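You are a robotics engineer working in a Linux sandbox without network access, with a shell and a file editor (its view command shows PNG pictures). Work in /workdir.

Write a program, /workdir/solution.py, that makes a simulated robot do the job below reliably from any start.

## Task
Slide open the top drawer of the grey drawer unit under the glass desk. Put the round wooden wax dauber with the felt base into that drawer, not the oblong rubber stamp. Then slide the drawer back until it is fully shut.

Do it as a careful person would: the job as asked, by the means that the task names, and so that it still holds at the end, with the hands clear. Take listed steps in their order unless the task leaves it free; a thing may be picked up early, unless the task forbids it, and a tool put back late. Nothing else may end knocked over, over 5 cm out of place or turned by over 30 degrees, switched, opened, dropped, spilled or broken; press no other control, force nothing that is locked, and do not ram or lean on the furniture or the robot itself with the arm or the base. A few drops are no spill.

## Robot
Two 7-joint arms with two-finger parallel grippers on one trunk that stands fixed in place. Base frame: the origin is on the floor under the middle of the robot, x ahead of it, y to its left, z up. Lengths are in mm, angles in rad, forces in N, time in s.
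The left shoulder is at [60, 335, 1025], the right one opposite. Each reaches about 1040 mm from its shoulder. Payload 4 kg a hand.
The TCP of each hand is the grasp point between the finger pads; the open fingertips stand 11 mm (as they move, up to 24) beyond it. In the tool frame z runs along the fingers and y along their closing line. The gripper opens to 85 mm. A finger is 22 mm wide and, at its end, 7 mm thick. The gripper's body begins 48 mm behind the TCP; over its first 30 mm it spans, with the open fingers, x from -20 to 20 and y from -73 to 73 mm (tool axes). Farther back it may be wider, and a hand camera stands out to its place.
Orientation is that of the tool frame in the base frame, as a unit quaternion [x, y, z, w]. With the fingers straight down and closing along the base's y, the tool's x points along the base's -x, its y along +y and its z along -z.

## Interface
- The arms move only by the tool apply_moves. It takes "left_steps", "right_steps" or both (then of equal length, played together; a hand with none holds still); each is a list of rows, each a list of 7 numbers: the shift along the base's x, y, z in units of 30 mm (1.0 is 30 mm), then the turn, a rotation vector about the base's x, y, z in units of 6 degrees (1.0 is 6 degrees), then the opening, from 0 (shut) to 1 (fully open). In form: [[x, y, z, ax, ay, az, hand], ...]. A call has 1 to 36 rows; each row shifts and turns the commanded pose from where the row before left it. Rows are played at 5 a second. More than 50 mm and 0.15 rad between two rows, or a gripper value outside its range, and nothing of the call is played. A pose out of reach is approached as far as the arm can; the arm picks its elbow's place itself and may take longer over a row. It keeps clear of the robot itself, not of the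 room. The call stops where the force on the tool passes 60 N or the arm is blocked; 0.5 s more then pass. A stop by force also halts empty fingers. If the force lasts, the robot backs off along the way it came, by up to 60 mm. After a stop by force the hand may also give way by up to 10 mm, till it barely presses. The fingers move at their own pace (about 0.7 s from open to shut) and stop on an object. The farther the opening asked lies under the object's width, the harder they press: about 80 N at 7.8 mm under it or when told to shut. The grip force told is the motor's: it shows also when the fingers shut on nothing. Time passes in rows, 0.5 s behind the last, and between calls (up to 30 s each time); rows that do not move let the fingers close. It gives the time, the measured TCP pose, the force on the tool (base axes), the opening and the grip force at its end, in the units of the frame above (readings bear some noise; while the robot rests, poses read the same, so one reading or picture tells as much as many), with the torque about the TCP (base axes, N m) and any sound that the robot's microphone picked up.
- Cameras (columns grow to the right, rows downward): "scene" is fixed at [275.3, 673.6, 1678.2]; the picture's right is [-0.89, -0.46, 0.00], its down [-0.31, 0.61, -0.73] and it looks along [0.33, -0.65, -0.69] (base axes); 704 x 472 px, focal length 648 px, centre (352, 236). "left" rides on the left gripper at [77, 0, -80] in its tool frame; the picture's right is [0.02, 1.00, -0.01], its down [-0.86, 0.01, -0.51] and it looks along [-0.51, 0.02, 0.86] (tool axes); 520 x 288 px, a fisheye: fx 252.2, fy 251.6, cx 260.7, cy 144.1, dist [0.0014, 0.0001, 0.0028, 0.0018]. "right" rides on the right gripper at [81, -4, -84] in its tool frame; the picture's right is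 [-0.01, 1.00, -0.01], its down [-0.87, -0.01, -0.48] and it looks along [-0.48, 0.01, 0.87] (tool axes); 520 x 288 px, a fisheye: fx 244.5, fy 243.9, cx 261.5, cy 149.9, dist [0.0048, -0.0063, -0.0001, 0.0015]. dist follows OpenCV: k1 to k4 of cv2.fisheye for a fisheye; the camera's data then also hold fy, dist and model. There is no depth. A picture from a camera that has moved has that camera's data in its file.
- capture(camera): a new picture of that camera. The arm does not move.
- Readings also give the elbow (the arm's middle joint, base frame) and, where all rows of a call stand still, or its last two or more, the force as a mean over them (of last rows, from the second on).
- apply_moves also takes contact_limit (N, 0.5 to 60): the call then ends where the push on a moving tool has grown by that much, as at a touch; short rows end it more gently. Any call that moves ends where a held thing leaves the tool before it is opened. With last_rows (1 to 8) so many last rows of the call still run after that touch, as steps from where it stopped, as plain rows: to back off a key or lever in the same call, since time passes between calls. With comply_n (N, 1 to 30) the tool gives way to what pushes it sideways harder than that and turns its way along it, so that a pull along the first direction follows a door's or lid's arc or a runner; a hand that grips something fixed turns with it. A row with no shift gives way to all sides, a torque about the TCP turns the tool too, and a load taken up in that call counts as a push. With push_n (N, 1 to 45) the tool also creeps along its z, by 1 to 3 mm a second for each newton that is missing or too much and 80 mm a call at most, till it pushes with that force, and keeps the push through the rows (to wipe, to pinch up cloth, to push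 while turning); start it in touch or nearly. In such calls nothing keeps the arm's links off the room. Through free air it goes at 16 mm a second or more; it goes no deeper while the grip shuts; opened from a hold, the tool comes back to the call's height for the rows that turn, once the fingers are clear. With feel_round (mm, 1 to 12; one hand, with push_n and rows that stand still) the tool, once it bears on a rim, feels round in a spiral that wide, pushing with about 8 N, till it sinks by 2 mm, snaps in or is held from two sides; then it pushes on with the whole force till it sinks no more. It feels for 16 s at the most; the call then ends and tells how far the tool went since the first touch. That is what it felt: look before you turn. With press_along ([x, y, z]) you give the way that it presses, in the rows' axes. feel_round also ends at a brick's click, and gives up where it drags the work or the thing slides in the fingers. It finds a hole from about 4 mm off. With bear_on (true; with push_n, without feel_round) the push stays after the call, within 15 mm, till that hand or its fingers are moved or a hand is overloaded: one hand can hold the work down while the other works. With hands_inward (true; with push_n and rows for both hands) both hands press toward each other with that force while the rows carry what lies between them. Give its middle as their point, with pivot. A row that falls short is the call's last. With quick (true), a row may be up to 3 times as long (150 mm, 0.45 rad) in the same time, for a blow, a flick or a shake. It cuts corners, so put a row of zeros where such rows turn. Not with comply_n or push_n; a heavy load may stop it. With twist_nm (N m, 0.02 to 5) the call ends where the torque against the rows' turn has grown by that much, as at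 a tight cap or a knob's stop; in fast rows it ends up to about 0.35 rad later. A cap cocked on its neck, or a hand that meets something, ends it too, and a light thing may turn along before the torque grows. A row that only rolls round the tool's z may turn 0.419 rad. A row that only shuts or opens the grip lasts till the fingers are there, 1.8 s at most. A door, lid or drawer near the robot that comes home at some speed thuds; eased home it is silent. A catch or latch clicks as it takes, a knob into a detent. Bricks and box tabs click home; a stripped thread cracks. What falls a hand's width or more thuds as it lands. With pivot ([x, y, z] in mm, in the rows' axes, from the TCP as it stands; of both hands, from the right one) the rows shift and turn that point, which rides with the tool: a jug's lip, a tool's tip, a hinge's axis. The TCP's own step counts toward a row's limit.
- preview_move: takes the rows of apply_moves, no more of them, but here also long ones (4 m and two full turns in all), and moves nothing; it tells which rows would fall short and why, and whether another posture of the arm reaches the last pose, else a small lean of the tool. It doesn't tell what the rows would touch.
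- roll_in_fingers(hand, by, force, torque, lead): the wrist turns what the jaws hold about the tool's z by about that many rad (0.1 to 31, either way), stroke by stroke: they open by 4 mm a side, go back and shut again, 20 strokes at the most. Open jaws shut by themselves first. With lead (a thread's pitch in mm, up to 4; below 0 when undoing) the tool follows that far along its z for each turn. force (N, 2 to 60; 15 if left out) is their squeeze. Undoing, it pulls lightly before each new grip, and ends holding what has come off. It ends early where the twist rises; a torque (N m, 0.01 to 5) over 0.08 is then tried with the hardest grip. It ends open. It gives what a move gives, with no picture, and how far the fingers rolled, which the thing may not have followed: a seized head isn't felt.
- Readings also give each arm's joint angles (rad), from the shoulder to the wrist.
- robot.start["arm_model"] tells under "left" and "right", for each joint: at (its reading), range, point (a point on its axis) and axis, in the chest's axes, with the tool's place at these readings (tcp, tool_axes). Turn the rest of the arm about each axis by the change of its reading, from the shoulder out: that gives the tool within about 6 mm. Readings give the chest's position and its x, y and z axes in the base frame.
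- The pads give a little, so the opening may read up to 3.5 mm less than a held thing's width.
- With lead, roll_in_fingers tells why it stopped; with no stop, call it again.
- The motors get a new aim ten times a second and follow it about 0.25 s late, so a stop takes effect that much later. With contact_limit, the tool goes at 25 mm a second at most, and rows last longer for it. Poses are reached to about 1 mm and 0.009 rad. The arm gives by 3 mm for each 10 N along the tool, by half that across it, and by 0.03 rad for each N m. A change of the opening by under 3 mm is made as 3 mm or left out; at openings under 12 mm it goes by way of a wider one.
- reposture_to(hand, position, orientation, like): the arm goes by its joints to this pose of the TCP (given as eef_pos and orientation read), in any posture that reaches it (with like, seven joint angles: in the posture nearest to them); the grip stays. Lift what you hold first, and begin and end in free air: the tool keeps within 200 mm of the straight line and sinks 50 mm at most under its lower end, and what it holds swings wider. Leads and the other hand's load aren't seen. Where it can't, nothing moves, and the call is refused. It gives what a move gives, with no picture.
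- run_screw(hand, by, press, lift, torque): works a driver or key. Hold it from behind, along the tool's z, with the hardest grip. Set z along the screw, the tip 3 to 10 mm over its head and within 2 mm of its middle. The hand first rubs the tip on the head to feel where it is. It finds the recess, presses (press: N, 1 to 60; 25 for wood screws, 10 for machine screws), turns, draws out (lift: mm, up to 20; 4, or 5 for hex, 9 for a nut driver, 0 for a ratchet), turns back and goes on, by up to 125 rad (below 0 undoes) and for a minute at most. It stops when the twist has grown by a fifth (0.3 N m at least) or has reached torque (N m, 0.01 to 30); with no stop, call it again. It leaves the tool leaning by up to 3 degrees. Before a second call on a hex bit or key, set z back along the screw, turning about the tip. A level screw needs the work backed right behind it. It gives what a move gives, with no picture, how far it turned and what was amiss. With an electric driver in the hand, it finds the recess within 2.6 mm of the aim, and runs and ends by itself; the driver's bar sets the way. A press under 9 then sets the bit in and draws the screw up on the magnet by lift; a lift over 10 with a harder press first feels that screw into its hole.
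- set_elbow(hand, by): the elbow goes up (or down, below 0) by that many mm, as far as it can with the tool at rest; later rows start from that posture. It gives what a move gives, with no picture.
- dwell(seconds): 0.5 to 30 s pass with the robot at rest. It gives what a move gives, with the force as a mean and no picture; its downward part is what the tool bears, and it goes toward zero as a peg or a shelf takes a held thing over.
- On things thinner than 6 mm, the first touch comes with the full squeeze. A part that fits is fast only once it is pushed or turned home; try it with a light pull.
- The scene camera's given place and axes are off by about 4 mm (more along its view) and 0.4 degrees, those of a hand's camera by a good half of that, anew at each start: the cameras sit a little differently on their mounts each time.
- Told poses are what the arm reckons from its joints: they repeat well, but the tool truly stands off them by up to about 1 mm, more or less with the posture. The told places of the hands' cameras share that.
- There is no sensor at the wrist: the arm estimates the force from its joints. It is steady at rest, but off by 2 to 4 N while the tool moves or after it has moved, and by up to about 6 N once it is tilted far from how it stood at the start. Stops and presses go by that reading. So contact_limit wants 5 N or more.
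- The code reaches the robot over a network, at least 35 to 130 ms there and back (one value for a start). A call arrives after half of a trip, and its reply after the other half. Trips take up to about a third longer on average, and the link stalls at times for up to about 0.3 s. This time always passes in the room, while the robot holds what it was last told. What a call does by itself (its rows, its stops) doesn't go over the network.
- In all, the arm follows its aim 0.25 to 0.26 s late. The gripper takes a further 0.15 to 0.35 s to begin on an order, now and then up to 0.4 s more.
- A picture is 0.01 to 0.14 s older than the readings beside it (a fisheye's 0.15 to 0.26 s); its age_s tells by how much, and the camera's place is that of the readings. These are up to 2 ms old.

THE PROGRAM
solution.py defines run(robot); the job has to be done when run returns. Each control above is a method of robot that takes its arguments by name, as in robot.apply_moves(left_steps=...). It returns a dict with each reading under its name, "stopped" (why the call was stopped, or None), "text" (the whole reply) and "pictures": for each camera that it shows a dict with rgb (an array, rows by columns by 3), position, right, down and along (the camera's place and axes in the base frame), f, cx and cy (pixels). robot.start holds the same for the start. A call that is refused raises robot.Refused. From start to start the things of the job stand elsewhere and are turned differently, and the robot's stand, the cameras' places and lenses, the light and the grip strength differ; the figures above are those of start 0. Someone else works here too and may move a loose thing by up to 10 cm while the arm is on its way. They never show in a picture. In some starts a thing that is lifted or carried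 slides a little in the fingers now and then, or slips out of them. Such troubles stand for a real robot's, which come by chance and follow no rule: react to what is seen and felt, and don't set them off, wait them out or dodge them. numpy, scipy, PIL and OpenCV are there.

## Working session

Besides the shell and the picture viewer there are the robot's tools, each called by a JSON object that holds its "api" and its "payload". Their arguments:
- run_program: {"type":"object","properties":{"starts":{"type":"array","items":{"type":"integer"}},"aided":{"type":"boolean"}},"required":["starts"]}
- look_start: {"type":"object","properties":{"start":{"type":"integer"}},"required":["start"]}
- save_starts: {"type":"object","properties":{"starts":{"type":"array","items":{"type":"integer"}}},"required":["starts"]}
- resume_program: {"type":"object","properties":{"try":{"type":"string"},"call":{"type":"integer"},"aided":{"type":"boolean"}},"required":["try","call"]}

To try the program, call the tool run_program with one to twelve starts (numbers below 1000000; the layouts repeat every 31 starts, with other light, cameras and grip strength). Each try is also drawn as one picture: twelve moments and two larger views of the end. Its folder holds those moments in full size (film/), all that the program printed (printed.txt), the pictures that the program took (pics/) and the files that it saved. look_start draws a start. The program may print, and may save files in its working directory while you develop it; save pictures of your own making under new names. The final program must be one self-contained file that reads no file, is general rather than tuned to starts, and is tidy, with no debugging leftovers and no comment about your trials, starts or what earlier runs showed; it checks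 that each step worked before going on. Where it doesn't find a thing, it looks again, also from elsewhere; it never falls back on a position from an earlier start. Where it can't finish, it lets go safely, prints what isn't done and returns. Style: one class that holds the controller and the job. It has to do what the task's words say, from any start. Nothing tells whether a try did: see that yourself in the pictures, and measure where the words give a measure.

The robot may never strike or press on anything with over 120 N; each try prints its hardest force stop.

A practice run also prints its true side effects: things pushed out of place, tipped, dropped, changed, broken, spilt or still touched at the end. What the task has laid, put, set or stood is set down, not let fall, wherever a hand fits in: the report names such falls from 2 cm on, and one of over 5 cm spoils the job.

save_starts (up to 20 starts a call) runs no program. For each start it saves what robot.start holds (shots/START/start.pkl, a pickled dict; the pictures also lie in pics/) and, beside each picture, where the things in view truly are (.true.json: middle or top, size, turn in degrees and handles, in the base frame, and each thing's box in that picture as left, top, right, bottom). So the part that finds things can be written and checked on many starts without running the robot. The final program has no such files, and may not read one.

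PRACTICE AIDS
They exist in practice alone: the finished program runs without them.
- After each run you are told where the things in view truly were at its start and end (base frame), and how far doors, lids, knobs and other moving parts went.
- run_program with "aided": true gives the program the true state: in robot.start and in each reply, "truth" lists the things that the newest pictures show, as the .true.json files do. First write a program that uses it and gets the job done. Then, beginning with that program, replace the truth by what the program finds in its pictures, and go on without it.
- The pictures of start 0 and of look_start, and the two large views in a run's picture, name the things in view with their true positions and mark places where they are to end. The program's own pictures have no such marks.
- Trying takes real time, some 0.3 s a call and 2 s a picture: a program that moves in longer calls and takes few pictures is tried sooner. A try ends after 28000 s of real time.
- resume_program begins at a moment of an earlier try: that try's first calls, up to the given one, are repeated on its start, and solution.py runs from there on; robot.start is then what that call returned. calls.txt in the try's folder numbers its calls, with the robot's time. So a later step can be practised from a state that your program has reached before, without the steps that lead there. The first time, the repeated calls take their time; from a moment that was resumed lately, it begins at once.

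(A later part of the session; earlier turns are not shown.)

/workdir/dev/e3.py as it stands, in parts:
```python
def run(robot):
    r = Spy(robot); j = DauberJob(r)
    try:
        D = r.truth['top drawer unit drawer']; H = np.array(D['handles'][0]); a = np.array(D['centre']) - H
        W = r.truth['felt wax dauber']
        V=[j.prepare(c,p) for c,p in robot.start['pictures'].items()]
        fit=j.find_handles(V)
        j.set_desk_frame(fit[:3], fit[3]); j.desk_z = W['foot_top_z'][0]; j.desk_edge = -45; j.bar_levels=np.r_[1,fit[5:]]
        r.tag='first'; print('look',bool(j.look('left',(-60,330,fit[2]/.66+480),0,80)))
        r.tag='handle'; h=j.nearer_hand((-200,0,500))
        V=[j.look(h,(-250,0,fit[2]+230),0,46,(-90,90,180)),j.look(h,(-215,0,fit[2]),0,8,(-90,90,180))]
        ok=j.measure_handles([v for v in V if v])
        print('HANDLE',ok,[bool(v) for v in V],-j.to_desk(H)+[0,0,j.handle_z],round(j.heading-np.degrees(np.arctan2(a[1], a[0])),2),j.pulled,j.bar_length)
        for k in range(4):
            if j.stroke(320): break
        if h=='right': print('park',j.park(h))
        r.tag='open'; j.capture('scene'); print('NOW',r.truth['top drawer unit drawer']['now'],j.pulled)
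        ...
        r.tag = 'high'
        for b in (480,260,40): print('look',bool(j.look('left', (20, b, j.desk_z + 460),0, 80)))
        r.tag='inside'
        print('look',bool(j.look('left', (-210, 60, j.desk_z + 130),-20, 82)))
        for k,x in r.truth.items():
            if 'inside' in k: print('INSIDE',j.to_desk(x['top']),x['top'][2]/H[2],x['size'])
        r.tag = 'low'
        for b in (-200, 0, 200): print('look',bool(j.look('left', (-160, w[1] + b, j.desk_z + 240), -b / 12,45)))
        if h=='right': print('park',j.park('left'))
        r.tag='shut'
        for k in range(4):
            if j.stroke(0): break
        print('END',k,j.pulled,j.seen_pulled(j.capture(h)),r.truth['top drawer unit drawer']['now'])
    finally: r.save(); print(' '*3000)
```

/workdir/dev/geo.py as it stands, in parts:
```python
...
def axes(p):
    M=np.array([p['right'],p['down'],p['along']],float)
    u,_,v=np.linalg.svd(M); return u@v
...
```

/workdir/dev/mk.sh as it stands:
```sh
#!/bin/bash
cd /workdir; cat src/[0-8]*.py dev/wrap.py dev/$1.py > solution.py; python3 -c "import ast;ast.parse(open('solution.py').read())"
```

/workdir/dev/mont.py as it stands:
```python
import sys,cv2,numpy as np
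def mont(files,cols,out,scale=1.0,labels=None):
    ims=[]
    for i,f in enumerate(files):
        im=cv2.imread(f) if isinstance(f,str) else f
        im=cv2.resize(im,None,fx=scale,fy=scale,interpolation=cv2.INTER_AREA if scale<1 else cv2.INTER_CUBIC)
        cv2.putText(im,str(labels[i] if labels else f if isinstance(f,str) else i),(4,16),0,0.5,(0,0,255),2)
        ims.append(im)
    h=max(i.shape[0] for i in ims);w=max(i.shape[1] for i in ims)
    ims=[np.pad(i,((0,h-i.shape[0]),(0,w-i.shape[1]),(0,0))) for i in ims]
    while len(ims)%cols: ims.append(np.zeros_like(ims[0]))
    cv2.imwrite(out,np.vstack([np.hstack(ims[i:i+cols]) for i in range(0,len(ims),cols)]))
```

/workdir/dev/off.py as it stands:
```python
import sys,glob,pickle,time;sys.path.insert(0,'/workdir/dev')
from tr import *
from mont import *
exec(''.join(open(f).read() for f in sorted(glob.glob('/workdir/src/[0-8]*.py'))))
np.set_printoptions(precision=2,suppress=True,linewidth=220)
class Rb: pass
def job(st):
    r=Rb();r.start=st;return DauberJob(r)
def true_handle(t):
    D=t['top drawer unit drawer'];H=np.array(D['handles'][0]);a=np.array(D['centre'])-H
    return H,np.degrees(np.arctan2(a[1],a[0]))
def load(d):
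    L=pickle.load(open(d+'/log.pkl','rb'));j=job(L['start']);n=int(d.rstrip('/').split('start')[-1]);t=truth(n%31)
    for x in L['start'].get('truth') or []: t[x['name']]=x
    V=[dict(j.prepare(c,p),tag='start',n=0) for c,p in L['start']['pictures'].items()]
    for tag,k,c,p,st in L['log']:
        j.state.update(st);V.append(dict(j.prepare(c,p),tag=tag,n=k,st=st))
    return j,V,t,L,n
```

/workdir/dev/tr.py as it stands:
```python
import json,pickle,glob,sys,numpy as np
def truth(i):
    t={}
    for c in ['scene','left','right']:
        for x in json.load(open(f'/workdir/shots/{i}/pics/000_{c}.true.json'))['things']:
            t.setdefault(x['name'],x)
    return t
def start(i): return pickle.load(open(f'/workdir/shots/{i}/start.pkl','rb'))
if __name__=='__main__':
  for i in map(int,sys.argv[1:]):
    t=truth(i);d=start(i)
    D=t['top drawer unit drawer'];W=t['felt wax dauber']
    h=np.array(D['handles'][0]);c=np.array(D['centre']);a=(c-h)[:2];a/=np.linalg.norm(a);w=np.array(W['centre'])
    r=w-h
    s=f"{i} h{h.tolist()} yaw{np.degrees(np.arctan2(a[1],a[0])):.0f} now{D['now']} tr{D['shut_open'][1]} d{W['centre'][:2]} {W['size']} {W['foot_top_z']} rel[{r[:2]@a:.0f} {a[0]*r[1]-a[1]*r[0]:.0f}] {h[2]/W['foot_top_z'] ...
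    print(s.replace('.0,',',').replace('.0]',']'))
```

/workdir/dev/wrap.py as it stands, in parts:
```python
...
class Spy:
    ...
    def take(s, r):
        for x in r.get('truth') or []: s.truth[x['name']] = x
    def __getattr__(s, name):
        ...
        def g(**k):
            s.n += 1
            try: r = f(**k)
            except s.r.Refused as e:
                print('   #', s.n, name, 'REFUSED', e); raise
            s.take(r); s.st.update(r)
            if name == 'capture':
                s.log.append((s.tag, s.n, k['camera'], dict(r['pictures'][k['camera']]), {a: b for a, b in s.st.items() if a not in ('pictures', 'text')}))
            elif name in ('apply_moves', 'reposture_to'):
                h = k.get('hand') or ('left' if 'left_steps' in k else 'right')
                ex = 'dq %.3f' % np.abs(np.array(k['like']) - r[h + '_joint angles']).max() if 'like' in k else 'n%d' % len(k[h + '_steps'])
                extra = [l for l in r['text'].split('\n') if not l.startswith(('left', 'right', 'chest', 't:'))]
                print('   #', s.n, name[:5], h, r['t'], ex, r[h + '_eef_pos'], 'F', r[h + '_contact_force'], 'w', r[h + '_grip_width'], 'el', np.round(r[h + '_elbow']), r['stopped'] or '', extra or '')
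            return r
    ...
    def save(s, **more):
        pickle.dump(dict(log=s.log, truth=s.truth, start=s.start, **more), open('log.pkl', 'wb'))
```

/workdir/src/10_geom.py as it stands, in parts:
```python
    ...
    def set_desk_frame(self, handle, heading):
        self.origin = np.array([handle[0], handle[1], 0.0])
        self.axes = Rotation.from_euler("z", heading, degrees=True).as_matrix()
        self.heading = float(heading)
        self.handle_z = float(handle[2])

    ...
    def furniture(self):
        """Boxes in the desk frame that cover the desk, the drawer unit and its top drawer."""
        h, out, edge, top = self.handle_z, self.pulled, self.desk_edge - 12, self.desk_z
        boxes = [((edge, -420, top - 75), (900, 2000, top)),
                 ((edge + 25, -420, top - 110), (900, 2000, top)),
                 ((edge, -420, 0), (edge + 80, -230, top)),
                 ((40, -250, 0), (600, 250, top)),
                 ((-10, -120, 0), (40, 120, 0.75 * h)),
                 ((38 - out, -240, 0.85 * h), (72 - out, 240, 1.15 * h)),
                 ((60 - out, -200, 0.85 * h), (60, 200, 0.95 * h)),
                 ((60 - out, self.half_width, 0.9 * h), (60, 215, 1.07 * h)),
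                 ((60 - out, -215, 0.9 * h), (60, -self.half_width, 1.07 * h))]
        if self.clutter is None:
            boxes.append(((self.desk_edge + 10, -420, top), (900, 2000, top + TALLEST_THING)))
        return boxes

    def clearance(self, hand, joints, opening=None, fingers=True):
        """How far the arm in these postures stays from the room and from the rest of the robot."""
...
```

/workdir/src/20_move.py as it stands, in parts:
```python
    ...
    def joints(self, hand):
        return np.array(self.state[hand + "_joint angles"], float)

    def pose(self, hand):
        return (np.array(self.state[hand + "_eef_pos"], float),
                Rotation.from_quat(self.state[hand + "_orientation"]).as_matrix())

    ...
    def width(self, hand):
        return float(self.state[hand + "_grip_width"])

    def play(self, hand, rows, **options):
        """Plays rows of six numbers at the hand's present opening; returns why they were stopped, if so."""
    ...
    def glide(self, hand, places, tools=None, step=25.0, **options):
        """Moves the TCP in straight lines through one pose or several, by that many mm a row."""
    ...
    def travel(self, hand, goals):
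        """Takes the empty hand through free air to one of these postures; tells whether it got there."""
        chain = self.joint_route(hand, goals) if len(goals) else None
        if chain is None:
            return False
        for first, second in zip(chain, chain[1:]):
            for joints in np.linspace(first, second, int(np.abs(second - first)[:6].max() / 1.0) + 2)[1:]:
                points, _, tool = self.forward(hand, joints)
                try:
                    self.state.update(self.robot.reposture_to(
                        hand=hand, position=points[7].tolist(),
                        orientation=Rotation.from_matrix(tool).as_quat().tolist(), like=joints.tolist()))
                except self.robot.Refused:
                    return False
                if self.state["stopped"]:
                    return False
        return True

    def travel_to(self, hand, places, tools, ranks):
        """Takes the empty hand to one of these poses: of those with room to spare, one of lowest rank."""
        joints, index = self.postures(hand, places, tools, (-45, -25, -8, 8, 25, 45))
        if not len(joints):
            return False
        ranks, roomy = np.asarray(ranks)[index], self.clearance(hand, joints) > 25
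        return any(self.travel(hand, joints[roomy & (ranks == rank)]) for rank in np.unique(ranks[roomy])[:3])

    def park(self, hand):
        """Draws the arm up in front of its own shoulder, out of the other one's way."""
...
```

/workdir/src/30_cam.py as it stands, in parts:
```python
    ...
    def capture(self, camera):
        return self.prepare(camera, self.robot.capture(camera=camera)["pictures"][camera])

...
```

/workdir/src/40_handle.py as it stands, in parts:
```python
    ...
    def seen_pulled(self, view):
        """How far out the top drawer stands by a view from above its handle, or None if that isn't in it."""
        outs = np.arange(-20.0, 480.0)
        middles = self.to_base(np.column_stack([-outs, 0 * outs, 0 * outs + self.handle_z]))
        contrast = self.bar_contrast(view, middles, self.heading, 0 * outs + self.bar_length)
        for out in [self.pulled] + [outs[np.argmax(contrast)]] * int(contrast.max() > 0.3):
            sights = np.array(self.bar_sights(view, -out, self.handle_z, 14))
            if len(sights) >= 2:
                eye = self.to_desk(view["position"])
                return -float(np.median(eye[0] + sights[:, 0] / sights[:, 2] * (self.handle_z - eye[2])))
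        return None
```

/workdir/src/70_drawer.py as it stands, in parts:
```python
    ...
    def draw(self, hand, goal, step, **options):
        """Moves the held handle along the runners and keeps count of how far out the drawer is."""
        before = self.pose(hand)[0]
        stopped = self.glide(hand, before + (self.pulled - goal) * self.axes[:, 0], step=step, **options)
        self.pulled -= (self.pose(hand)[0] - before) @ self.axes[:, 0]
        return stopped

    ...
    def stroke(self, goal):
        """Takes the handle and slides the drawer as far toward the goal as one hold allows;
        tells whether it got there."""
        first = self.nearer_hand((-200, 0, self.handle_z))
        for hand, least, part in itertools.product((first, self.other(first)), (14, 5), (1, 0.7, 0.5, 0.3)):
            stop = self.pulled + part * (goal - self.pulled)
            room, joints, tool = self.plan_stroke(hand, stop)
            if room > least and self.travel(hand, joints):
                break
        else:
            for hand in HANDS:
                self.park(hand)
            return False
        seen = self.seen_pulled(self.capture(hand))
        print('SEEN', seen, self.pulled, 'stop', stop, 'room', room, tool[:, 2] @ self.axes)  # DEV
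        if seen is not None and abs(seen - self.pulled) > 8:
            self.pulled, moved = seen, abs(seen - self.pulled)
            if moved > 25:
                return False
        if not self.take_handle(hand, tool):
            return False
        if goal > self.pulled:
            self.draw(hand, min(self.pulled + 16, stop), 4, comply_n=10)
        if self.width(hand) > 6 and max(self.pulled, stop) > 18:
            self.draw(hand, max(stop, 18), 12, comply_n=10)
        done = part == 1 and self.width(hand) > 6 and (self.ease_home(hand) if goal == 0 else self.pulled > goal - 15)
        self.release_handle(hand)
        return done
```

```bash
cd /workdir; grep -n '#' runs/007_start12/printed.txt | sed -n 9,24p | cut -c1-330; cd dev; cat > t.py <<'E'
from off import *
ims=[]
for d in ['../runs/007_start12','../runs/007_start22']:
    j,V,t,L,n=load(d);H,y=true_handle(t);j.set_desk_frame(H,y)
    for v in V:
        if v['tag'] in('handle','shut'):
            im=v['rgb'][...,::-1].copy()
            ims.append(im)
mont(ims[:12],4,'o.png',.9)
j,V,t,L,n=load('../runs/007_start26');H,y=true_handle(t);j.set_desk_frame(H,y);j.desk_z=659;j.desk_edge=-45;j.pulled=320
j.state.update([v for v in V if v['tag']=='open'][0]['st'])
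print(j.clearance('left',j.joints('left')),j.joints('left'),j.pose('right')[0],j.pose('left')[0])
E
python3 t.py
```

```text
12:   # 13 apply right 37.3 n3 [731.2, -225.3, 535.8] F [1.0, 3.0, 0.4] w 42.4 el [ 454. -185.  999.]  
13:   # 14 apply right 39.8 n9 [750.6, -245.3, 512.7] F [1.2, 3.0, 0.7] w 42.4 el [ 455. -198.  968.]  
14:   # 15 apply right 41.3 n2 [755.1, -245.2, 516.6] F [3.6, 2.8, 4.0] w 12.5 el [ 456. -198.  970.]  
15:   # 16 apply right 42.6 n4 [750.3, -244.5, 516.7] F [29.9, 3.3, -2.7] w 12.5 el [ 456. -197.  974.]  
16:   # 17 apply right 48.6 n27 [425.5, -204.9, 517.1] F [6.8, 6.1, 7.3] w 12.5 el [ 388.  -66. 1011.]  
17:   # 18 apply right 50.6 n2 [425.5, -204.8, 517.0] F [3.3, 3.9, 0.2] w 42.1 el [ 387.  -66. 1011.]  
18:   # 19 apply right 51.9 n4 [399.1, -182.1, 543.1] F [1.6, 4.3, -0.1] w 42.1 el [ 372.  -48. 1032.]  
19:   # 20 apply right 53.5 n2 [398.5, -182.7, 542.6] F [1.4, 3.8, 0.1] w 85.3 el [ 372.  -48. 1031.]  
20:   # 21 repos right 56.9 dq 0.117 [402.6, -136.1, 506.8] F [-10.9, -42.0, 38.9] w 85.5 el [ 375.  -60. 1095.]  
21:   # 22 repos right 58.1 dq 0.831 [402.9, -135.1, 507.6] F [1.5, 2.0, -0.9] w 85.3 el [ 374.  -59. 1098.] stopped (right hand): the force on the tool passed its limit at 60 N (the readings are from after the stop); the commanded pose is now the measured one ['stops so far: 1, the hardest at 60 N', 'stopped (right hand): the f
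22:   # 23 repos right 60.1 dq 0.758 [410.5, -96.5, 517.7] F [1.6, -2.6, 4.1] w 85.3 el [ 404. -105. 1117.] stopped (right hand): the arm was blocked; the commanded pose is now the measured one ['stops so far: 2, the hardest at 60 N', 'stopped (right hand): the arm was blocked; the commanded pose is now the measured one']
23:   # 24 repos right 64.0 dq 0.010 [270.4, 20.9, 586.6] F [0.3, 1.2, -0.3] w 85.3 el [ 414. -146. 1158.]  ['stops so far: 2, the hardest at 60 N']
24:   # 25 repos right 67.1 dq 0.015 [532.6, -40.6, 902.8] F [-0.7, 1.4, 1.4] w 85.3 el [ 322. -254. 1345.]  ['stops so far: 2, the hardest at 60 N']
25:   # 26 repos right 70.1 dq 0.046 [439.8, -420.2, 1230.5] F [0.9, 2.0, -0.1] w 85.3 el [ 129. -330. 1440.]  ['stops so far: 2, the hardest at 60 N']
28:   # 28 repos left 72.0 dq 0.020 [817.2, 233.3, 1139.2] F [-0.3, -1.2, -1.1] w 85.3 el [ 307.  284. 1362.]  ['stops so far: 2, the hardest at 60 N']
30:   # 30 repos left 75.1 dq 0.083 [891.7, 1.6, 1346.3] F [2.1, -0.3, -4.7] w 85.3 el [ 334.  276. 1340.]  ['stops so far: 2, the hardest at 60 N']
24.675373508511512 [ 0.83  1.96 -0.23  1.45 -1.76 -1.29  1.32] [459.3   9.  945.1] [343.2 304.8 443.6]
```

View /workdir/dev/o.png

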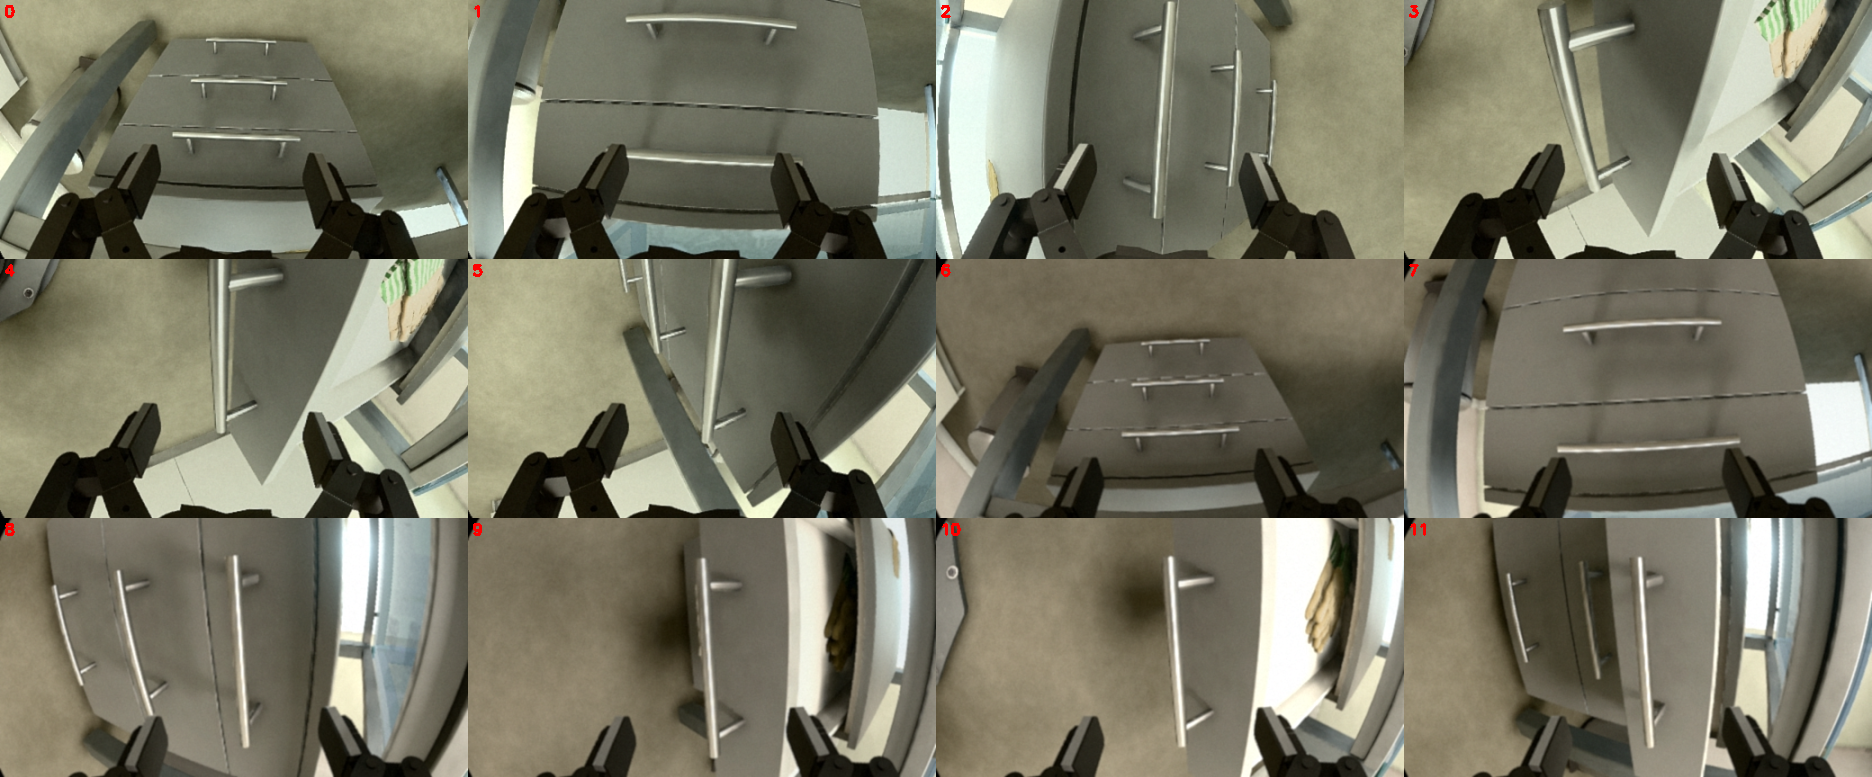

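```bash
cd /workdir; python3 - <<'E'
p='src/10_geom.py';s=open(p).read()
s=s.replace("                 ((38 - out, -240,","                 ((-10 - out, -110, h - 10), (40 - out, 110, h + 10)),\n                 ((38 - out, -240,")
open(p,'w').write(s)
p='src/70_drawer.py';s=open(p).read()
s=s.replace('''        seen = self.seen_pulled(self.capture(hand))
        print('SEEN', seen, self.pulled, 'stop', stop, 'room', room, tool[:, 2] @ self.axes)  # DEV
        if seen is not None and abs(seen - self.pulled) > 8:
            self.pulled, moved = seen, abs(seen - self.pulled)
            if moved > 25:
                return False
''','''        print('STROKE', round(self.pulled), 'stop', round(stop), 'room', round(room), tool[:, 2] @ self.axes)  # DEV
''')
s=s.replace('''        if goal > self.pulled:
            self.draw(hand, min(self.pulled + 16, stop), 4, comply_n=10)
        if self.width(hand) > 6 and max(self.pulled, stop) > 18:
''','''        if max(self.pulled, stop) > 18:
''')
s=s.replace("stopped = self.glide(hand, before + (self.pulled - goal) * self.axes[:, 0], step=step, **options)","""count = int(abs(self.pulled - goal) / step) + 4
        pace = np.minimum(np.minimum(np.arange(count), np.arange(count)[::-1]) + 1, 5)
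        rows = np.outer(pace / pace.sum() * (self.pulled - goal) / 30, np.r_[self.axes[:, 0], 0, 0, 0])
        stopped = self.play(hand, rows, **options)""")
s=s.replace('"""Moves the held handle along the runners and keeps count of how far out the drawer is."""','"""Moves the held handle along the runners, softly at both ends, and keeps count of the travel."""')
open(p,'w').write(s)
p='src/40_handle.py';s=open(p).read()
s=s[:s.index("        for out in [self.pulled] + ")]+"        return float(outs[np.argmax(contrast)]) if contrast.max() > 0.25 else None\n\n"
open(p,'w').write(s)
p='src/20_move.py';s=open(p).read()
s=s.replace('''        return any(self.travel(hand, joints[roomy''','''        if not roomy.any(): print('NOROOM', self.clearance(hand, joints).max())  # DEV
        return any(self.travel(hand, joints[roomy''')
s=s.replace('''        if chain is None:
''','''        if chain is None:
            print('NOROUTE', len(goals), self.clearance(hand, self.joints(hand)))  # DEV
''')
open(p,'w').write(s)
p='dev/wrap.py';s=open(p).read()
s=s.replace("            s.take(r); s.st.update(r)","            old = dict(s.st); s.take(r); s.st.update(r)")
s=s.replace("ex = 'dq %.3f' % np.abs(np.array(k['like']) - r[h + '_joint angles']).max() if","ex = 'dq %.2f of %.2f in %.1f' % (np.abs(np.array(k['like']) - r[h + '_joint angles']).max(), np.abs(np.array(old[h + '_joint angles']) - r[h + '_joint angles']).max(), r['t'] - old['t']) if")
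s=s.replace("'chest', 't:'))]","'chest', 't:', 'stop'))]").replace("r['stopped'] or ''","(r['stopped'] or '')[:90]")
open(p,'w').write(s)
p='dev/e3.py';s=open(p).read()
s=s.replace("        r.tag='first';","        print('park',j.park('right'))\n        r.tag='first';")
s=s[:s.index("        if h=='right': print('park',j.park('left'))")]+"    finally: r.save(); print(' '*3000)\n"
open(p,'w').write(s)
E
dev/mk.sh e3
```

```text
(no output)
```

{"api": "run_program", "payload": {"starts": [0,6,8,9,12,19,21,23,24,26,29,30], "aided": true}}

```text
start 0: the program ran to its end; ended at 97 s after 40 calls; force stops 0; side effects: none; picture: runs/008_start0/film.png
truly, at the start (base frame, mm): top drawer unit drawer middle [1066.0, -190.0, 563.0], slid to 0.0 (shut 0.0, open 463.0); felt wax dauber middle [950.0, 179.0, 881.0], turned 41.0 degrees
truly, at the end (base frame, mm): top drawer unit drawer middle [744.0, -165.0, 563.0], slid to 323.0 (shut 0.0, open 463.0); felt wax dauber middle [950.0, 179.0, 881.0], turned 41.0 degrees; top drawer unit drawer inside top [805.0, -170.0, 549.0], turned -94.0 degrees; bore oil refill bottle cap middle [927.0, 329.0, 1002.0], turned 106.0 degrees; bore oil refill bottle middle [927.0, 329.0, 930.0], turned 106.0 degrees; cleaning patch middle [1131.0, 307.0, 853.0], its own corners [[1120.0, 344.0, 854.0], [1124.0, 269.0, 852.0], [1143.0, 270.0, 852.0], [1139.0, 345.0, 853.0]], 100% lying open; kitchen roll middle [920.0, -18.0, 982.0], turned 17.0 degrees; cleaning patch middle [1165.0, 301.0, 853.0], its own corners [[1161.0, 339.0, 852.0], [1149.0, 265.0, 852.0], [1168.0, 262.0, 852.0], [1180.0, 336.0, 854.0]], 100% lying open
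truly, parts that move: top drawer unit drawer slides from 0 (shut) to 463 (open) mm: 0 at the start, 0 to 323 on the way, 323 at the end; middle drawer unit drawer slides from 0 (shut) to 463 (open) mm: 0 at the start, 0 to 0 on the way, 0 at the end

start 6: the program ran to its end; ended at 146 s after 60 calls; force stops 0; side effects: none; picture: runs/008_start6/film.png
truly, at the start (base frame, mm): top drawer unit drawer middle [996.0, -71.0, 481.0], slid to -0.0 (shut 0.0, open 478.0); felt wax dauber middle [732.0, 350.0, 766.0], turned 39.0 degrees; bore oil refill bottle cap middle [828.0, 180.0, 871.0], turned 63.0 degrees
truly, at the end (base frame, mm): top drawer unit drawer middle [675.0, -88.0, 481.0], slid to 321.4 (shut 0.0, open 478.0); felt wax dauber middle [732.0, 350.0, 766.0], turned 39.0 degrees; top drawer unit drawer inside top [739.0, -85.0, 469.0], turned -87.0 degrees; lab beaker middle [886.0, 330.0, 787.0], turned -43.0 degrees; bore oil refill bottle cap middle [828.0, 180.0, 871.0], turned 63.0 degrees; bore oil refill bottle middle [828.0, 180.0, 808.0], turned 63.0 degrees; cleaning patch middle [999.0, 422.0, 742.0], its own corners [[984.0, 456.0, 743.0], [997.0, 384.0, 741.0], [1015.0, 387.0, 741.0], [1002.0, 459.0, 742.0]], 100% lying open
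truly, parts that move: top drawer unit drawer slides from 0 (shut) to 478 (open) mm: -0 at the start, -0 to 321.4 on the way, 321.4 at the end; middle drawer unit drawer slides from 0 (shut) to 478 (open) mm: 0 at the start, 0 to 0 on the way, 0 at the end

start 8: the program ran to its end; ended at 114 s after 50 calls; force stops 0; side effects: none; picture: runs/008_start8/film.png
truly, at the start (base frame, mm): top drawer unit drawer middle [1006.0, -251.0, 530.0], slid to 0.0 (shut 0.0, open 466.0); felt wax dauber middle [749.0, -75.0, 816.0], turned 2.0 degrees
truly, at the end (base frame, mm): top drawer unit drawer middle [686.0, -216.0, 530.0], slid to 321.1 (shut 0.0, open 466.0); felt wax dauber middle [749.0, -75.0, 816.0], turned 2.0 degrees; top drawer unit drawer inside top [748.0, -223.0, 516.0], turned -96.0 degrees; measuring jug middle [894.0, 125.0, 863.0], turned 65.0 degrees; bath concentrate bottle cap middle [873.0, -96.0, 926.0], turned 76.0 degrees; bath concentrate bottle middle [873.0, -96.0, 859.0], turned 76.0 degrees; stock wax tin lid middle [1095.0, 113.0, 813.0], turned -37.0 degrees; stock wax tin middle [1095.0, 113.0, 801.0], turned -37.0 degrees; cleaning patch middle [1087.0, 255.0, 788.0], its own corners [[1077.0, 292.0, 790.0], [1079.0, 216.0, 788.0], [1098.0, 217.0, 788.0], [1096.0, 293.0, 788.0]], 100% lying open
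truly, parts that move: top drawer unit drawer slides from 0 (shut) to 466 (open) mm: 0 at the start, 0 to 321.1 on the way, 321.1 at the end; middle drawer unit drawer slides from 0 (shut) to 466 (open) mm: 0 at the start, 0 to 0 on the way, 0 at the end

start 9: the program ran to its end; ended at 170 s after 79 calls; force stops 0; side effects: none; picture: runs/008_start9/film.png
truly, at the start (base frame, mm): top drawer unit drawer middle [1031.0, -30.0, 515.0], slid to -0.0 (shut 0.0, open 512.0); felt wax dauber middle [971.0, 285.0, 854.0], turned -93.0 degrees
truly, at the end (base frame, mm): top drawer unit drawer middle [713.0, -55.0, 515.0], slid to 319.0 (shut 0.0, open 512.0); felt wax dauber middle [971.0, 285.0, 854.0], turned -93.0 degrees; top drawer unit drawer inside top [781.0, -50.0, 502.0], turned -86.0 degrees; lab beaker middle [853.0, 426.0, 880.0], turned -29.0 degrees; cleaning patch middle [1025.0, 469.0, 828.0], its own corners [[1008.0, 504.0, 829.0], [1023.0, 430.0, 827.0], [1042.0, 434.0, 827.0], [1026.0, 508.0, 828.0]], 100% lying open
truly, parts that move: top drawer unit drawer slides from 0 (shut) to 512 (open) mm: -0 at the start, -0 to 319 on the way, 319 at the end; middle drawer unit drawer slides from 0 (shut) to 512 (open) mm: 0 at the start, 0 to 0 on the way, 0 at the end

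start 12: the program ran to its end; ended at 99 s after 41 calls; force stops 0; side effects: none; picture: runs/008_start12/film.png
truly, at the start (base frame, mm): top drawer unit drawer middle [1027.0, -280.0, 499.0], slid to 0.0 (shut 0.0, open 511.0); felt wax dauber middle [865.0, -231.0, 824.0], turned 71.0 degrees; lab beaker middle [823.0, -69.0, 847.0], turned 19.0 degrees
truly, at the end (base frame, mm): top drawer unit drawer middle [710.0, -242.0, 499.0], slid to 319.7 (shut 0.0, open 511.0); felt wax dauber middle [865.0, -231.0, 824.0], turned 71.0 degrees; top drawer unit drawer inside top [777.0, -250.0, 486.0], turned -97.0 degrees; lab beaker middle [823.0, -69.0, 847.0], turned 19.0 degrees; kitchen roll middle [1031.0, -164.0, 919.0], turned 95.0 degrees; bore oil refill bottle cap middle [958.0, -341.0, 939.0], turned 44.0 degrees; bore oil refill bottle middle [958.0, -341.0, 870.0], turned 44.0 degrees
truly, parts that move: top drawer unit drawer slides from 0 (shut) to 511 (open) mm: 0 at the start, 0 to 319.7 on the way, 319.7 at the end; middle drawer unit drawer slides from 0 (shut) to 511 (open) mm: 0 at the start, 0 to 0 on the way, 0 at the end

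start 19: the program ran to its end; ended at 105 s after 42 calls; force stops 0; side effects: none; picture: runs/008_start19/film.png
truly, at the start (base frame, mm): top drawer unit drawer middle [1023.0, -237.0, 494.0], slid to 0.0 (shut 0.0, open 514.0); felt wax dauber middle [894.0, 30.0, 813.0], turned 19.0 degrees
truly, at the end (base frame, mm): top drawer unit drawer middle [704.0, -212.0, 494.0], slid to 319.8 (shut 0.0, open 514.0); felt wax dauber middle [894.0, 30.0, 813.0], turned 19.0 degrees; top drawer unit drawer inside top [772.0, -217.0, 482.0], turned -94.0 degrees; kitchen roll middle [949.0, 168.0, 906.0], turned 84.0 degrees; cleaning patch middle [1094.0, 259.0, 787.0], its own corners [[1083.0, 296.0, 789.0], [1087.0, 220.0, 787.0], [1106.0, 221.0, 787.0], [1102.0, 297.0, 787.0]], 100% lying open
truly, parts that move: top drawer unit drawer slides from 0 (shut) to 514 (open) mm: 0 at the start, 0 to 319.8 on the way, 319.8 at the end; middle drawer unit drawer slides from 0 (shut) to 514 (open) mm: 0 at the start, 0 to 0 on the way, 0 at the end

start 21: the program ran to its end; ended at 103 s after 43 calls; force stops 0; side effects: none; picture: runs/008_start21/film.png
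truly, at the start (base frame, mm): top drawer unit drawer middle [1025.0, -56.0, 543.0], slid to 0.0 (shut 0.0, open 433.0); felt wax dauber middle [850.0, 353.0, 864.0], turned -20.0 degrees; kitchen roll middle [812.0, 123.0, 961.0], turned 144.0 degrees
truly, at the end (base frame, mm): top drawer unit drawer middle [708.0, -75.0, 543.0], slid to 318.3 (shut 0.0, open 433.0); felt wax dauber middle [850.0, 353.0, 864.0], turned -20.0 degrees; top drawer unit drawer inside top [765.0, -72.0, 530.0], turned -87.0 degrees; cleaning patch middle [1021.0, 423.0, 834.0], its own corners [[1005.0, 457.0, 835.0], [1019.0, 385.0, 833.0], [1037.0, 389.0, 833.0], [1023.0, 460.0, 834.0]], 100% lying open; lab beaker middle [940.0, 220.0, 886.0], turned 94.0 degrees; cleaning patch middle [1053.0, 421.0, 834.0], its own corners [[1045.0, 458.0, 834.0], [1043.0, 385.0, 833.0], [1062.0, 384.0, 833.0], [1063.0, 457.0, 835.0]], 100% lying open; kitchen roll middle [812.0, 123.0, 961.0], turned 144.0 degrees
truly, parts that move: top drawer unit drawer slides from 0 (shut) to 433 (open) mm: 0 at the start, 0 to 318.3 on the way, 318.3 at the end; middle drawer unit drawer slides from 0 (shut) to 433 (open) mm: 0 at the start, 0 to 0 on the way, 0 at the end

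start 23: the program ran to its end; ended at 111 s after 43 calls; force stops 0; side effects: none; picture: runs/008_start23/film.png
truly, at the start (base frame, mm): top drawer unit drawer middle [864.0, 551.0, 494.0], slid to 0.0 (shut 0.0, open 392.0); felt wax dauber middle [707.0, 632.0, 762.0], turned 94.0 degrees; bore oil refill bottle cap middle [539.0, 651.0, 866.0], turned 94.0 degrees; bore oil refill bottle middle [539.0, 651.0, 804.0], turned 94.0 degrees; bath concentrate bottle cap middle [607.0, 762.0, 866.0], turned 104.0 degrees; bath concentrate bottle middle [607.0, 762.0, 804.0], turned 104.0 degrees; kitchen roll middle [767.0, 423.0, 849.0], turned -5.0 degrees; stock wax tin lid middle [688.0, 831.0, 759.0], turned 11.0 degrees; stock wax tin middle [688.0, 831.0, 748.0], turned 11.0 degrees; cleaning patch middle [584.0, 896.0, 737.0], its own corners [[554.0, 911.0, 739.0], [604.0, 868.0, 737.0], [615.0, 880.0, 737.0], [565.0, 923.0, 737.0]], 100% lying open; cleaning patch middle [609.0, 913.0, 737.0], its own corners [[582.0, 934.0, 737.0], [622.0, 881.0, 737.0], [635.0, 891.0, 737.0], [595.0, 944.0, 738.0]], 100% lying open
truly, at the end (base frame, mm): top drawer unit drawer middle [628.0, 339.0, 494.0], slid to 316.6 (shut 0.0, open 392.0); felt wax dauber middle [707.0, 632.0, 762.0], turned 94.0 degrees; top drawer unit drawer inside top [666.0, 374.0, 481.0], turned -48.0 degrees; bore oil refill bottle cap middle [539.0, 651.0, 866.0], turned 94.0 degrees; bore oil refill bottle middle [539.0, 651.0, 804.0], turned 94.0 degrees; kitchen roll middle [767.0, 423.0, 849.0], turned -5.0 degrees; bath concentrate bottle cap middle [607.0, 762.0, 866.0], turned 104.0 degrees; bath concentrate bottle middle [607.0, 762.0, 804.0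], turned 104.0 degrees; stock wax tin lid middle [688.0, 831.0, 759.0], turned 11.0 degrees; stock wax tin middle [688.0, 831.0, 748.0], turned 11.0 degrees; gun cloth middle [824.0, 737.0, 737.0], its own corners [[718.0, 739.0, 738.0], [819.0, 635.0, 738.0], [926.0, 734.0, 737.0], [824.0, 838.0, 738.0]], 100% lying open; work gloves middle [709.0, 415.0, 493.0]; lens brush middle [919.0, 631.0, 743.0], turned 134.0 degrees
truly, parts that move: top drawer unit drawer slides from 0 (shut) to 392 (open) mm: 0 at the start, 0 to 316.6 on the way, 316.6 at the end; middle drawer unit drawer slides from 0 (shut) to 392 (open) mm: 0 at the start, 0 to 0 on the way, 0 at the end; bottom drawer unit drawer slides from 0 (shut) to 392 (open) mm: 0 at the start, 0 to 0 on the way, 0 at the end

start 24: the program ran to its end; ended at 113 s after 43 calls; force stops 0; side effects: none; picture: runs/008_start24/film.png
truly, at the start (base frame, mm): top drawer unit drawer middle [780.0, 622.0, 445.0], slid to 0.0 (shut 0.0, open 448.0); felt wax dauber middle [592.0, 484.0, 690.0], turned 40.0 degrees; kitchen roll middle [636.0, 670.0, 768.0], turned -113.0 degrees; kitchen roll middle [743.0, 542.0, 768.0], turned 27.0 degrees
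truly, at the end (base frame, mm): top drawer unit drawer middle [558.0, 391.0, 445.0], slid to 320.5 (shut 0.0, open 448.0); felt wax dauber middle [592.0, 484.0, 690.0], turned 40.0 degrees; top drawer unit drawer inside top [599.0, 433.0, 434.0], turned -44.0 degrees; kitchen roll middle [743.0, 542.0, 768.0], turned 27.0 degrees; kitchen roll middle [636.0, 670.0, 768.0], turned -113.0 degrees; service record pad middle [861.0, 579.0, 669.0], turned -50.0 degrees; work gloves middle [686.0, 508.0, 445.0]
truly, parts that move: top drawer unit drawer slides from 0 (shut) to 448 (open) mm: 0 at the start, 0 to 320.5 on the way, 320.5 at the end; middle drawer unit drawer slides from 0 (shut) to 448 (open) mm: 0 at the start, 0 to 0 on the way, 0 at the end; bottom drawer unit drawer slides from 0 (shut) to 448 (open) mm: 0 at the start, 0 to 0 on the way, 0 at the end

start 26: the program ran to its end; ended at 116 s after 43 calls; force stops 0; side effects: none; picture: runs/008_start26/film.png
truly, at the start (base frame, mm): top drawer unit drawer middle [704.0, 777.0, 408.0], slid to 0.0 (shut 0.0, open 434.0); felt wax dauber middle [283.0, 1003.0, 680.0], turned 62.0 degrees; kitchen roll middle [391.0, 853.0, 761.0], turned -69.0 degrees
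truly, at the end (base frame, mm): top drawer unit drawer middle [508.0, 528.0, 408.0], slid to 316.6 (shut 0.0, open 434.0); felt wax dauber middle [283.0, 1003.0, 680.0], turned 62.0 degrees; top drawer unit drawer inside top [544.0, 574.0, 397.0], turned -38.0 degrees; kit case lid middle [-122.0, 1265.0, 682.0], turned to 189.6 degrees (shut 0.0, open 200.0); kitchen roll middle [391.0, 853.0, 761.0], turned -69.0 degrees; cleaning patch middle [371.0, 1074.0, 659.0], its own corners [[337.0, 1084.0, 660.0], [395.0, 1049.0, 659.0], [404.0, 1064.0, 659.0], [346.0, 1098.0, 659.0]], 100% lying open
truly, parts that move: top drawer unit drawer slides from 0 (shut) to 434 (open) mm: 0 at the start, 0 to 317.3 on the way, 316.6 at the end; middle drawer unit drawer slides from 0 (shut) to 434 (open) mm: 0 at the start, 0 to 0 on the way, 0 at the end; bottom drawer unit drawer slides from 0 (shut) to 434 (open) mm: 0 at the start, 0 to 0 on the way, 0 at the end; kit case lid turns from 0 (shut) to 200 (open) degrees: 189.6 at the start, 189.6 to 189.6 on the way, 189.6 at the end

start 29: the program ran to its end; ended at 170 s after 75 calls; force stops 0; side effects: none; picture: runs/008_start29/film.png
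truly, at the start (base frame, mm): top drawer unit drawer middle [1025.0, -113.0, 498.0], slid to 0.0 (shut 0.0, open 449.0); felt wax dauber middle [937.0, 64.0, 779.0], turned 27.0 degrees
truly, at the end (base frame, mm): top drawer unit drawer middle [712.0, -123.0, 498.0], slid to 313.3 (shut 0.0, open 449.0); felt wax dauber middle [937.0, 64.0, 779.0], turned 27.0 degrees; top drawer unit drawer inside top [771.0, -121.0, 485.0], turned -88.0 degrees; lab beaker middle [898.0, 252.0, 801.0], turned -44.0 degrees; cleaning patch middle [1039.0, 331.0, 753.0], its own corners [[1025.0, 363.0, 755.0], [1036.0, 296.0, 753.0], [1053.0, 299.0, 753.0], [1042.0, 366.0, 754.0]], 100% lying open; stock wax tin lid middle [1082.0, 203.0, 777.0], turned -122.0 degrees; cleaning patch middle [1069.0, 329.0, 753.0], its own corners [[1062.0, 363.0, 753.0], [1059.0, 295.0, 753.0], [1076.0, 294.0, 753.0], [1080.0, 362.0, 755.0]], 100% lying open; stock wax tin middle [1082.0, 203.0, 766.0], turned -122.0 degrees
truly, parts that move: top drawer unit drawer slides from 0 (shut) to 449 (open) mm: 0 at the start, 0 to 313.3 on the way, 313.3 at the end; middle drawer unit drawer slides from 0 (shut) to 449 (open) mm: 0 at the start, 0 to 0 on the way, 0 at the end

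start 30: the program ran to its end; ended at 161 s after 64 calls; force stops 0; side effects: none; picture: runs/008_start30/film.png
truly, at the start (base frame, mm): top drawer unit drawer middle [962.0, -172.0, 444.0], slid to 0.0 (shut 0.0, open 448.0); felt wax dauber middle [876.0, 243.0, 688.0], turned -91.0 degrees; bath concentrate bottle cap middle [775.0, 112.0, 785.0], turned -91.0 degrees; bath concentrate bottle middle [775.0, 112.0, 728.0], turned -91.0 degrees; kitchen roll middle [853.0, -5.0, 769.0], turned -114.0 degrees
truly, at the end (base frame, mm): top drawer unit drawer middle [643.0, -163.0, 444.0], slid to 318.8 (shut 0.0, open 448.0); felt wax dauber middle [876.0, 243.0, 688.0], turned -91.0 degrees; top drawer unit drawer inside top [703.0, -165.0, 433.0], turned -92.0 degrees; bath concentrate bottle cap middle [775.0, 112.0, 785.0], turned -91.0 degrees; bath concentrate bottle middle [775.0, 112.0, 728.0], turned -91.0 degrees; kit case lid middle [867.0, 750.0, 689.0], turned to 189.6 degrees (shut 0.0, open 200.0); cleaning patch middle [1002.0, 256.0, 668.0], its own corners [[991.0, 288.0, 669.0], [998.0, 222.0, 667.0], [1014.0, 224.0, 667.0], [1007.0, 290.0, 668.0]], 100% lying open
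truly, parts that move: top drawer unit drawer slides from 0 (shut) to 448 (open) mm: 0 at the start, 0 to 318.8 on the way, 318.8 at the end; middle drawer unit drawer slides from 0 (shut) to 448 (open) mm: 0 at the start, 0 to 0 on the way, 0 at the end; bottom drawer unit drawer slides from 0 (shut) to 448 (open) mm: 0 at the start, 0 to 0 on the way, 0 at the end; kit case lid turns from 0 (shut) to 200 (open) degrees: 189.6 at the start, 189.6 to 189.6 on the way, 189.6 at the end
```

```bash
cd /workdir; for d in runs/008*; do echo $d; grep -v -E '^ +$|#.*(apply|repos) |k True$|NOW' $d/printed.txt | cut -c1-100; done; cat runs/008*/printed.txt | grep repos | awk '{printf "%.1f\n", ($11-0.8)/($9+0.2)}' | sort -n | uniq -c | tr '\n' ' ' | tr -s ' '
```

```text
runs/008_start0
HANDLE True [True, True] [ 0.92  2.48 -1.69] 0.11 -0.0 189.0
STROKE 0 stop 320 room 22 [ 0.75 -0.17 -0.63]
look False
INSIDE [-17.95  -2.77 549.  ] 0.9498269896193772 [361.0, 474.0]
runs/008_start12
HANDLE True [True, True] [-5.3   0.04 -1.04] -0.04 -0.0 194.0
STROKE 0 stop 320 room 14 [ 0.56 -0.5  -0.66]
NOROOM 24.614499241637077
look False
INSIDE [ 23.41   0.13 486.  ] 0.94921875 [377.0, 523.0]
runs/008_start19
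HANDLE True [True, True] [-2.42 -2.78 -4.02] 0.22 -0.0 194.0
STROKE 0 stop 320 room 14 [ 0.56 -0.5  -0.66]
INSIDE [ 22.44   3.25 482.  ] 0.9506903353057199 [374.0, 526.0]
runs/008_start21
HANDLE True [True, True] [ 0.92  0.7  -0.77] -0.21 -0.0 191.0
STROKE 0 stop 320 room 19 [ 0.71  0.   -0.71]
INSIDE [-32.98  -0.86 530.  ] 0.9498207885304659 [363.0, 443.0]
runs/008_start23
HANDLE True [True, True] [2.13 0.47 1.83] 0.03 -0.0 159.0
STROKE 0 stop 320 room 19 [ 0.85  0.17 -0.49]
INSIDE [-59.51  -0.02 481.  ] 0.9487179487179487 [307.0, 401.0]
look False
runs/008_start24
HANDLE True [True, True] [-5.43  0.02  1.7 ] 0.14 -0.0 160.0
STROKE 0 stop 320 room 8 [ 0.89  0.17 -0.42]
look False
INSIDE [-19.33  -0.15 434.  ] 0.949671772428884 [318.0, 459.0]
look False
runs/008_start26
HANDLE True [True, True] [2.16 0.6  2.75] 0.18 -0.0 172.0
STROKE 0 stop 320 room 20 [ 0.85  0.17 -0.49]
look False
INSIDE [-31.37  -0.62 397.  ] 0.9474940334128878 [332.0, 445.0]
look False
runs/008_start29
HANDLE True [True, True] [-4.59  4.96  0.63] -0.04 0.0 175.0
STROKE 0 stop 224 room 21 [ 0.82 -0.   -0.57]
STROKE 222 stop 291 room 20 [ 0.66 -0.34 -0.66]
STROKE 289 stop 311 room 18 [ 0.63 -0.17 -0.75]
STROKE 309 stop 315 room 14 [ 0.63 -0.17 -0.75]
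INSIDE [-11.44  -5.5  485.  ] 0.949119373776908 [340.0, 460.0]
runs/008_start30
HANDLE True [True, True] [-3.88  2.75  0.39] 0.17 0.0 169.0
STROKE 0 stop 224 room 9 [ 0.85 -0.34 -0.4 ]
STROKE 222 stop 251 room 15 [ 0.63 -0.17 -0.75]
STROKE 250 stop 320 room 6 [ 0.47 -0.34 -0.81]
INSIDE [-18.11  -3.33 433.  ] 0.9495614035087719 [327.0, 459.0]
runs/008_start6
HANDLE True [True, True] [-8.07  0.68  0.92] -0.59 -0.0 175.0
STROKE 0 stop 224 room 17 [ 0.72 -0.34 -0.6 ]
STROKE 222 stop 251 room 18 [ 0.64 -0.   -0.77]
STROKE 250 stop 320 room 9 [ 0.5   0.   -0.87]
INSIDE [  3.08  -0.46 469.  ] 0.9513184584178499 [343.0, 490.0]
look False
runs/008_start8
HANDLE True [True, True] [-0.11 -1.47 -1.02] -0.12 -0.0 184.0
STROKE 0 stop 224 room 21 [ 0.81 -0.17 -0.56]
STROKE 225 stop 320 room 18 [ 0.63 -0.17 -0.75]
NOROOM 24.195156630214868
look False
INSIDE [-11.93   1.13 516.  ] 0.9502762430939227 [356.0, 478.0]
runs/008_start9
HANDLE True [True, True] [-5.49 -0.25 -0.15] 0.47 0.0 185.0
STROKE 0 stop 224 room 23 [ 0.71  0.   -0.71]
STROKE 224 stop 291 room 18 [ 0.64  0.   -0.77]
STROKE 291 stop 299 room 16 [ 0.64  0.   -0.77]
STROKE 299 stop 320 room 13 [ 0.56 -0.17 -0.81]
   # 64 reposture_to REFUSED it found no way there; nothing moved
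   # 65 reposture_to REFUSED it found no way there; nothing moved
   # 66 reposture_to REFUSED it found no way there; nothing moved
look False
INSIDE [ 25.5   -0.47 502.  ] 0.9489603024574669 [366.0, 525.0]
   # 67 reposture_to REFUSED it found no way there; nothing moved
   # 68 reposture_to REFUSED it found no way there; nothing moved
   # 69 reposture_to REFUSED it found no way there; nothing moved
look False
 6 -4.0 1 1.5 2 1.6 2 1.7 4 1.8 15 1.9 23 2.0 18 2.1 39 2.2 41 2.3 42 2.4 27 2.5 15 2.6 17 2.7 8 2.8 2 2.9 5 3.0 3 3.1 2 3.2 3 3.3 1 3.4 3 3.5 1 3.6 2 3.7 3 3.8 3 3.9 1 4.4 1 4.6 3 4.7 1 5.2 1 5.4 2 5.9 1 6.0 2 6.1 1 6.6 1 6.9 3 7.0 1 7.1 1 7.3 1 7.9 1 8.0 2 8.1 1 8.2 1 8.5 1 9.6 1 10.8 1 12.3 1 13.0 1 14.8 
```

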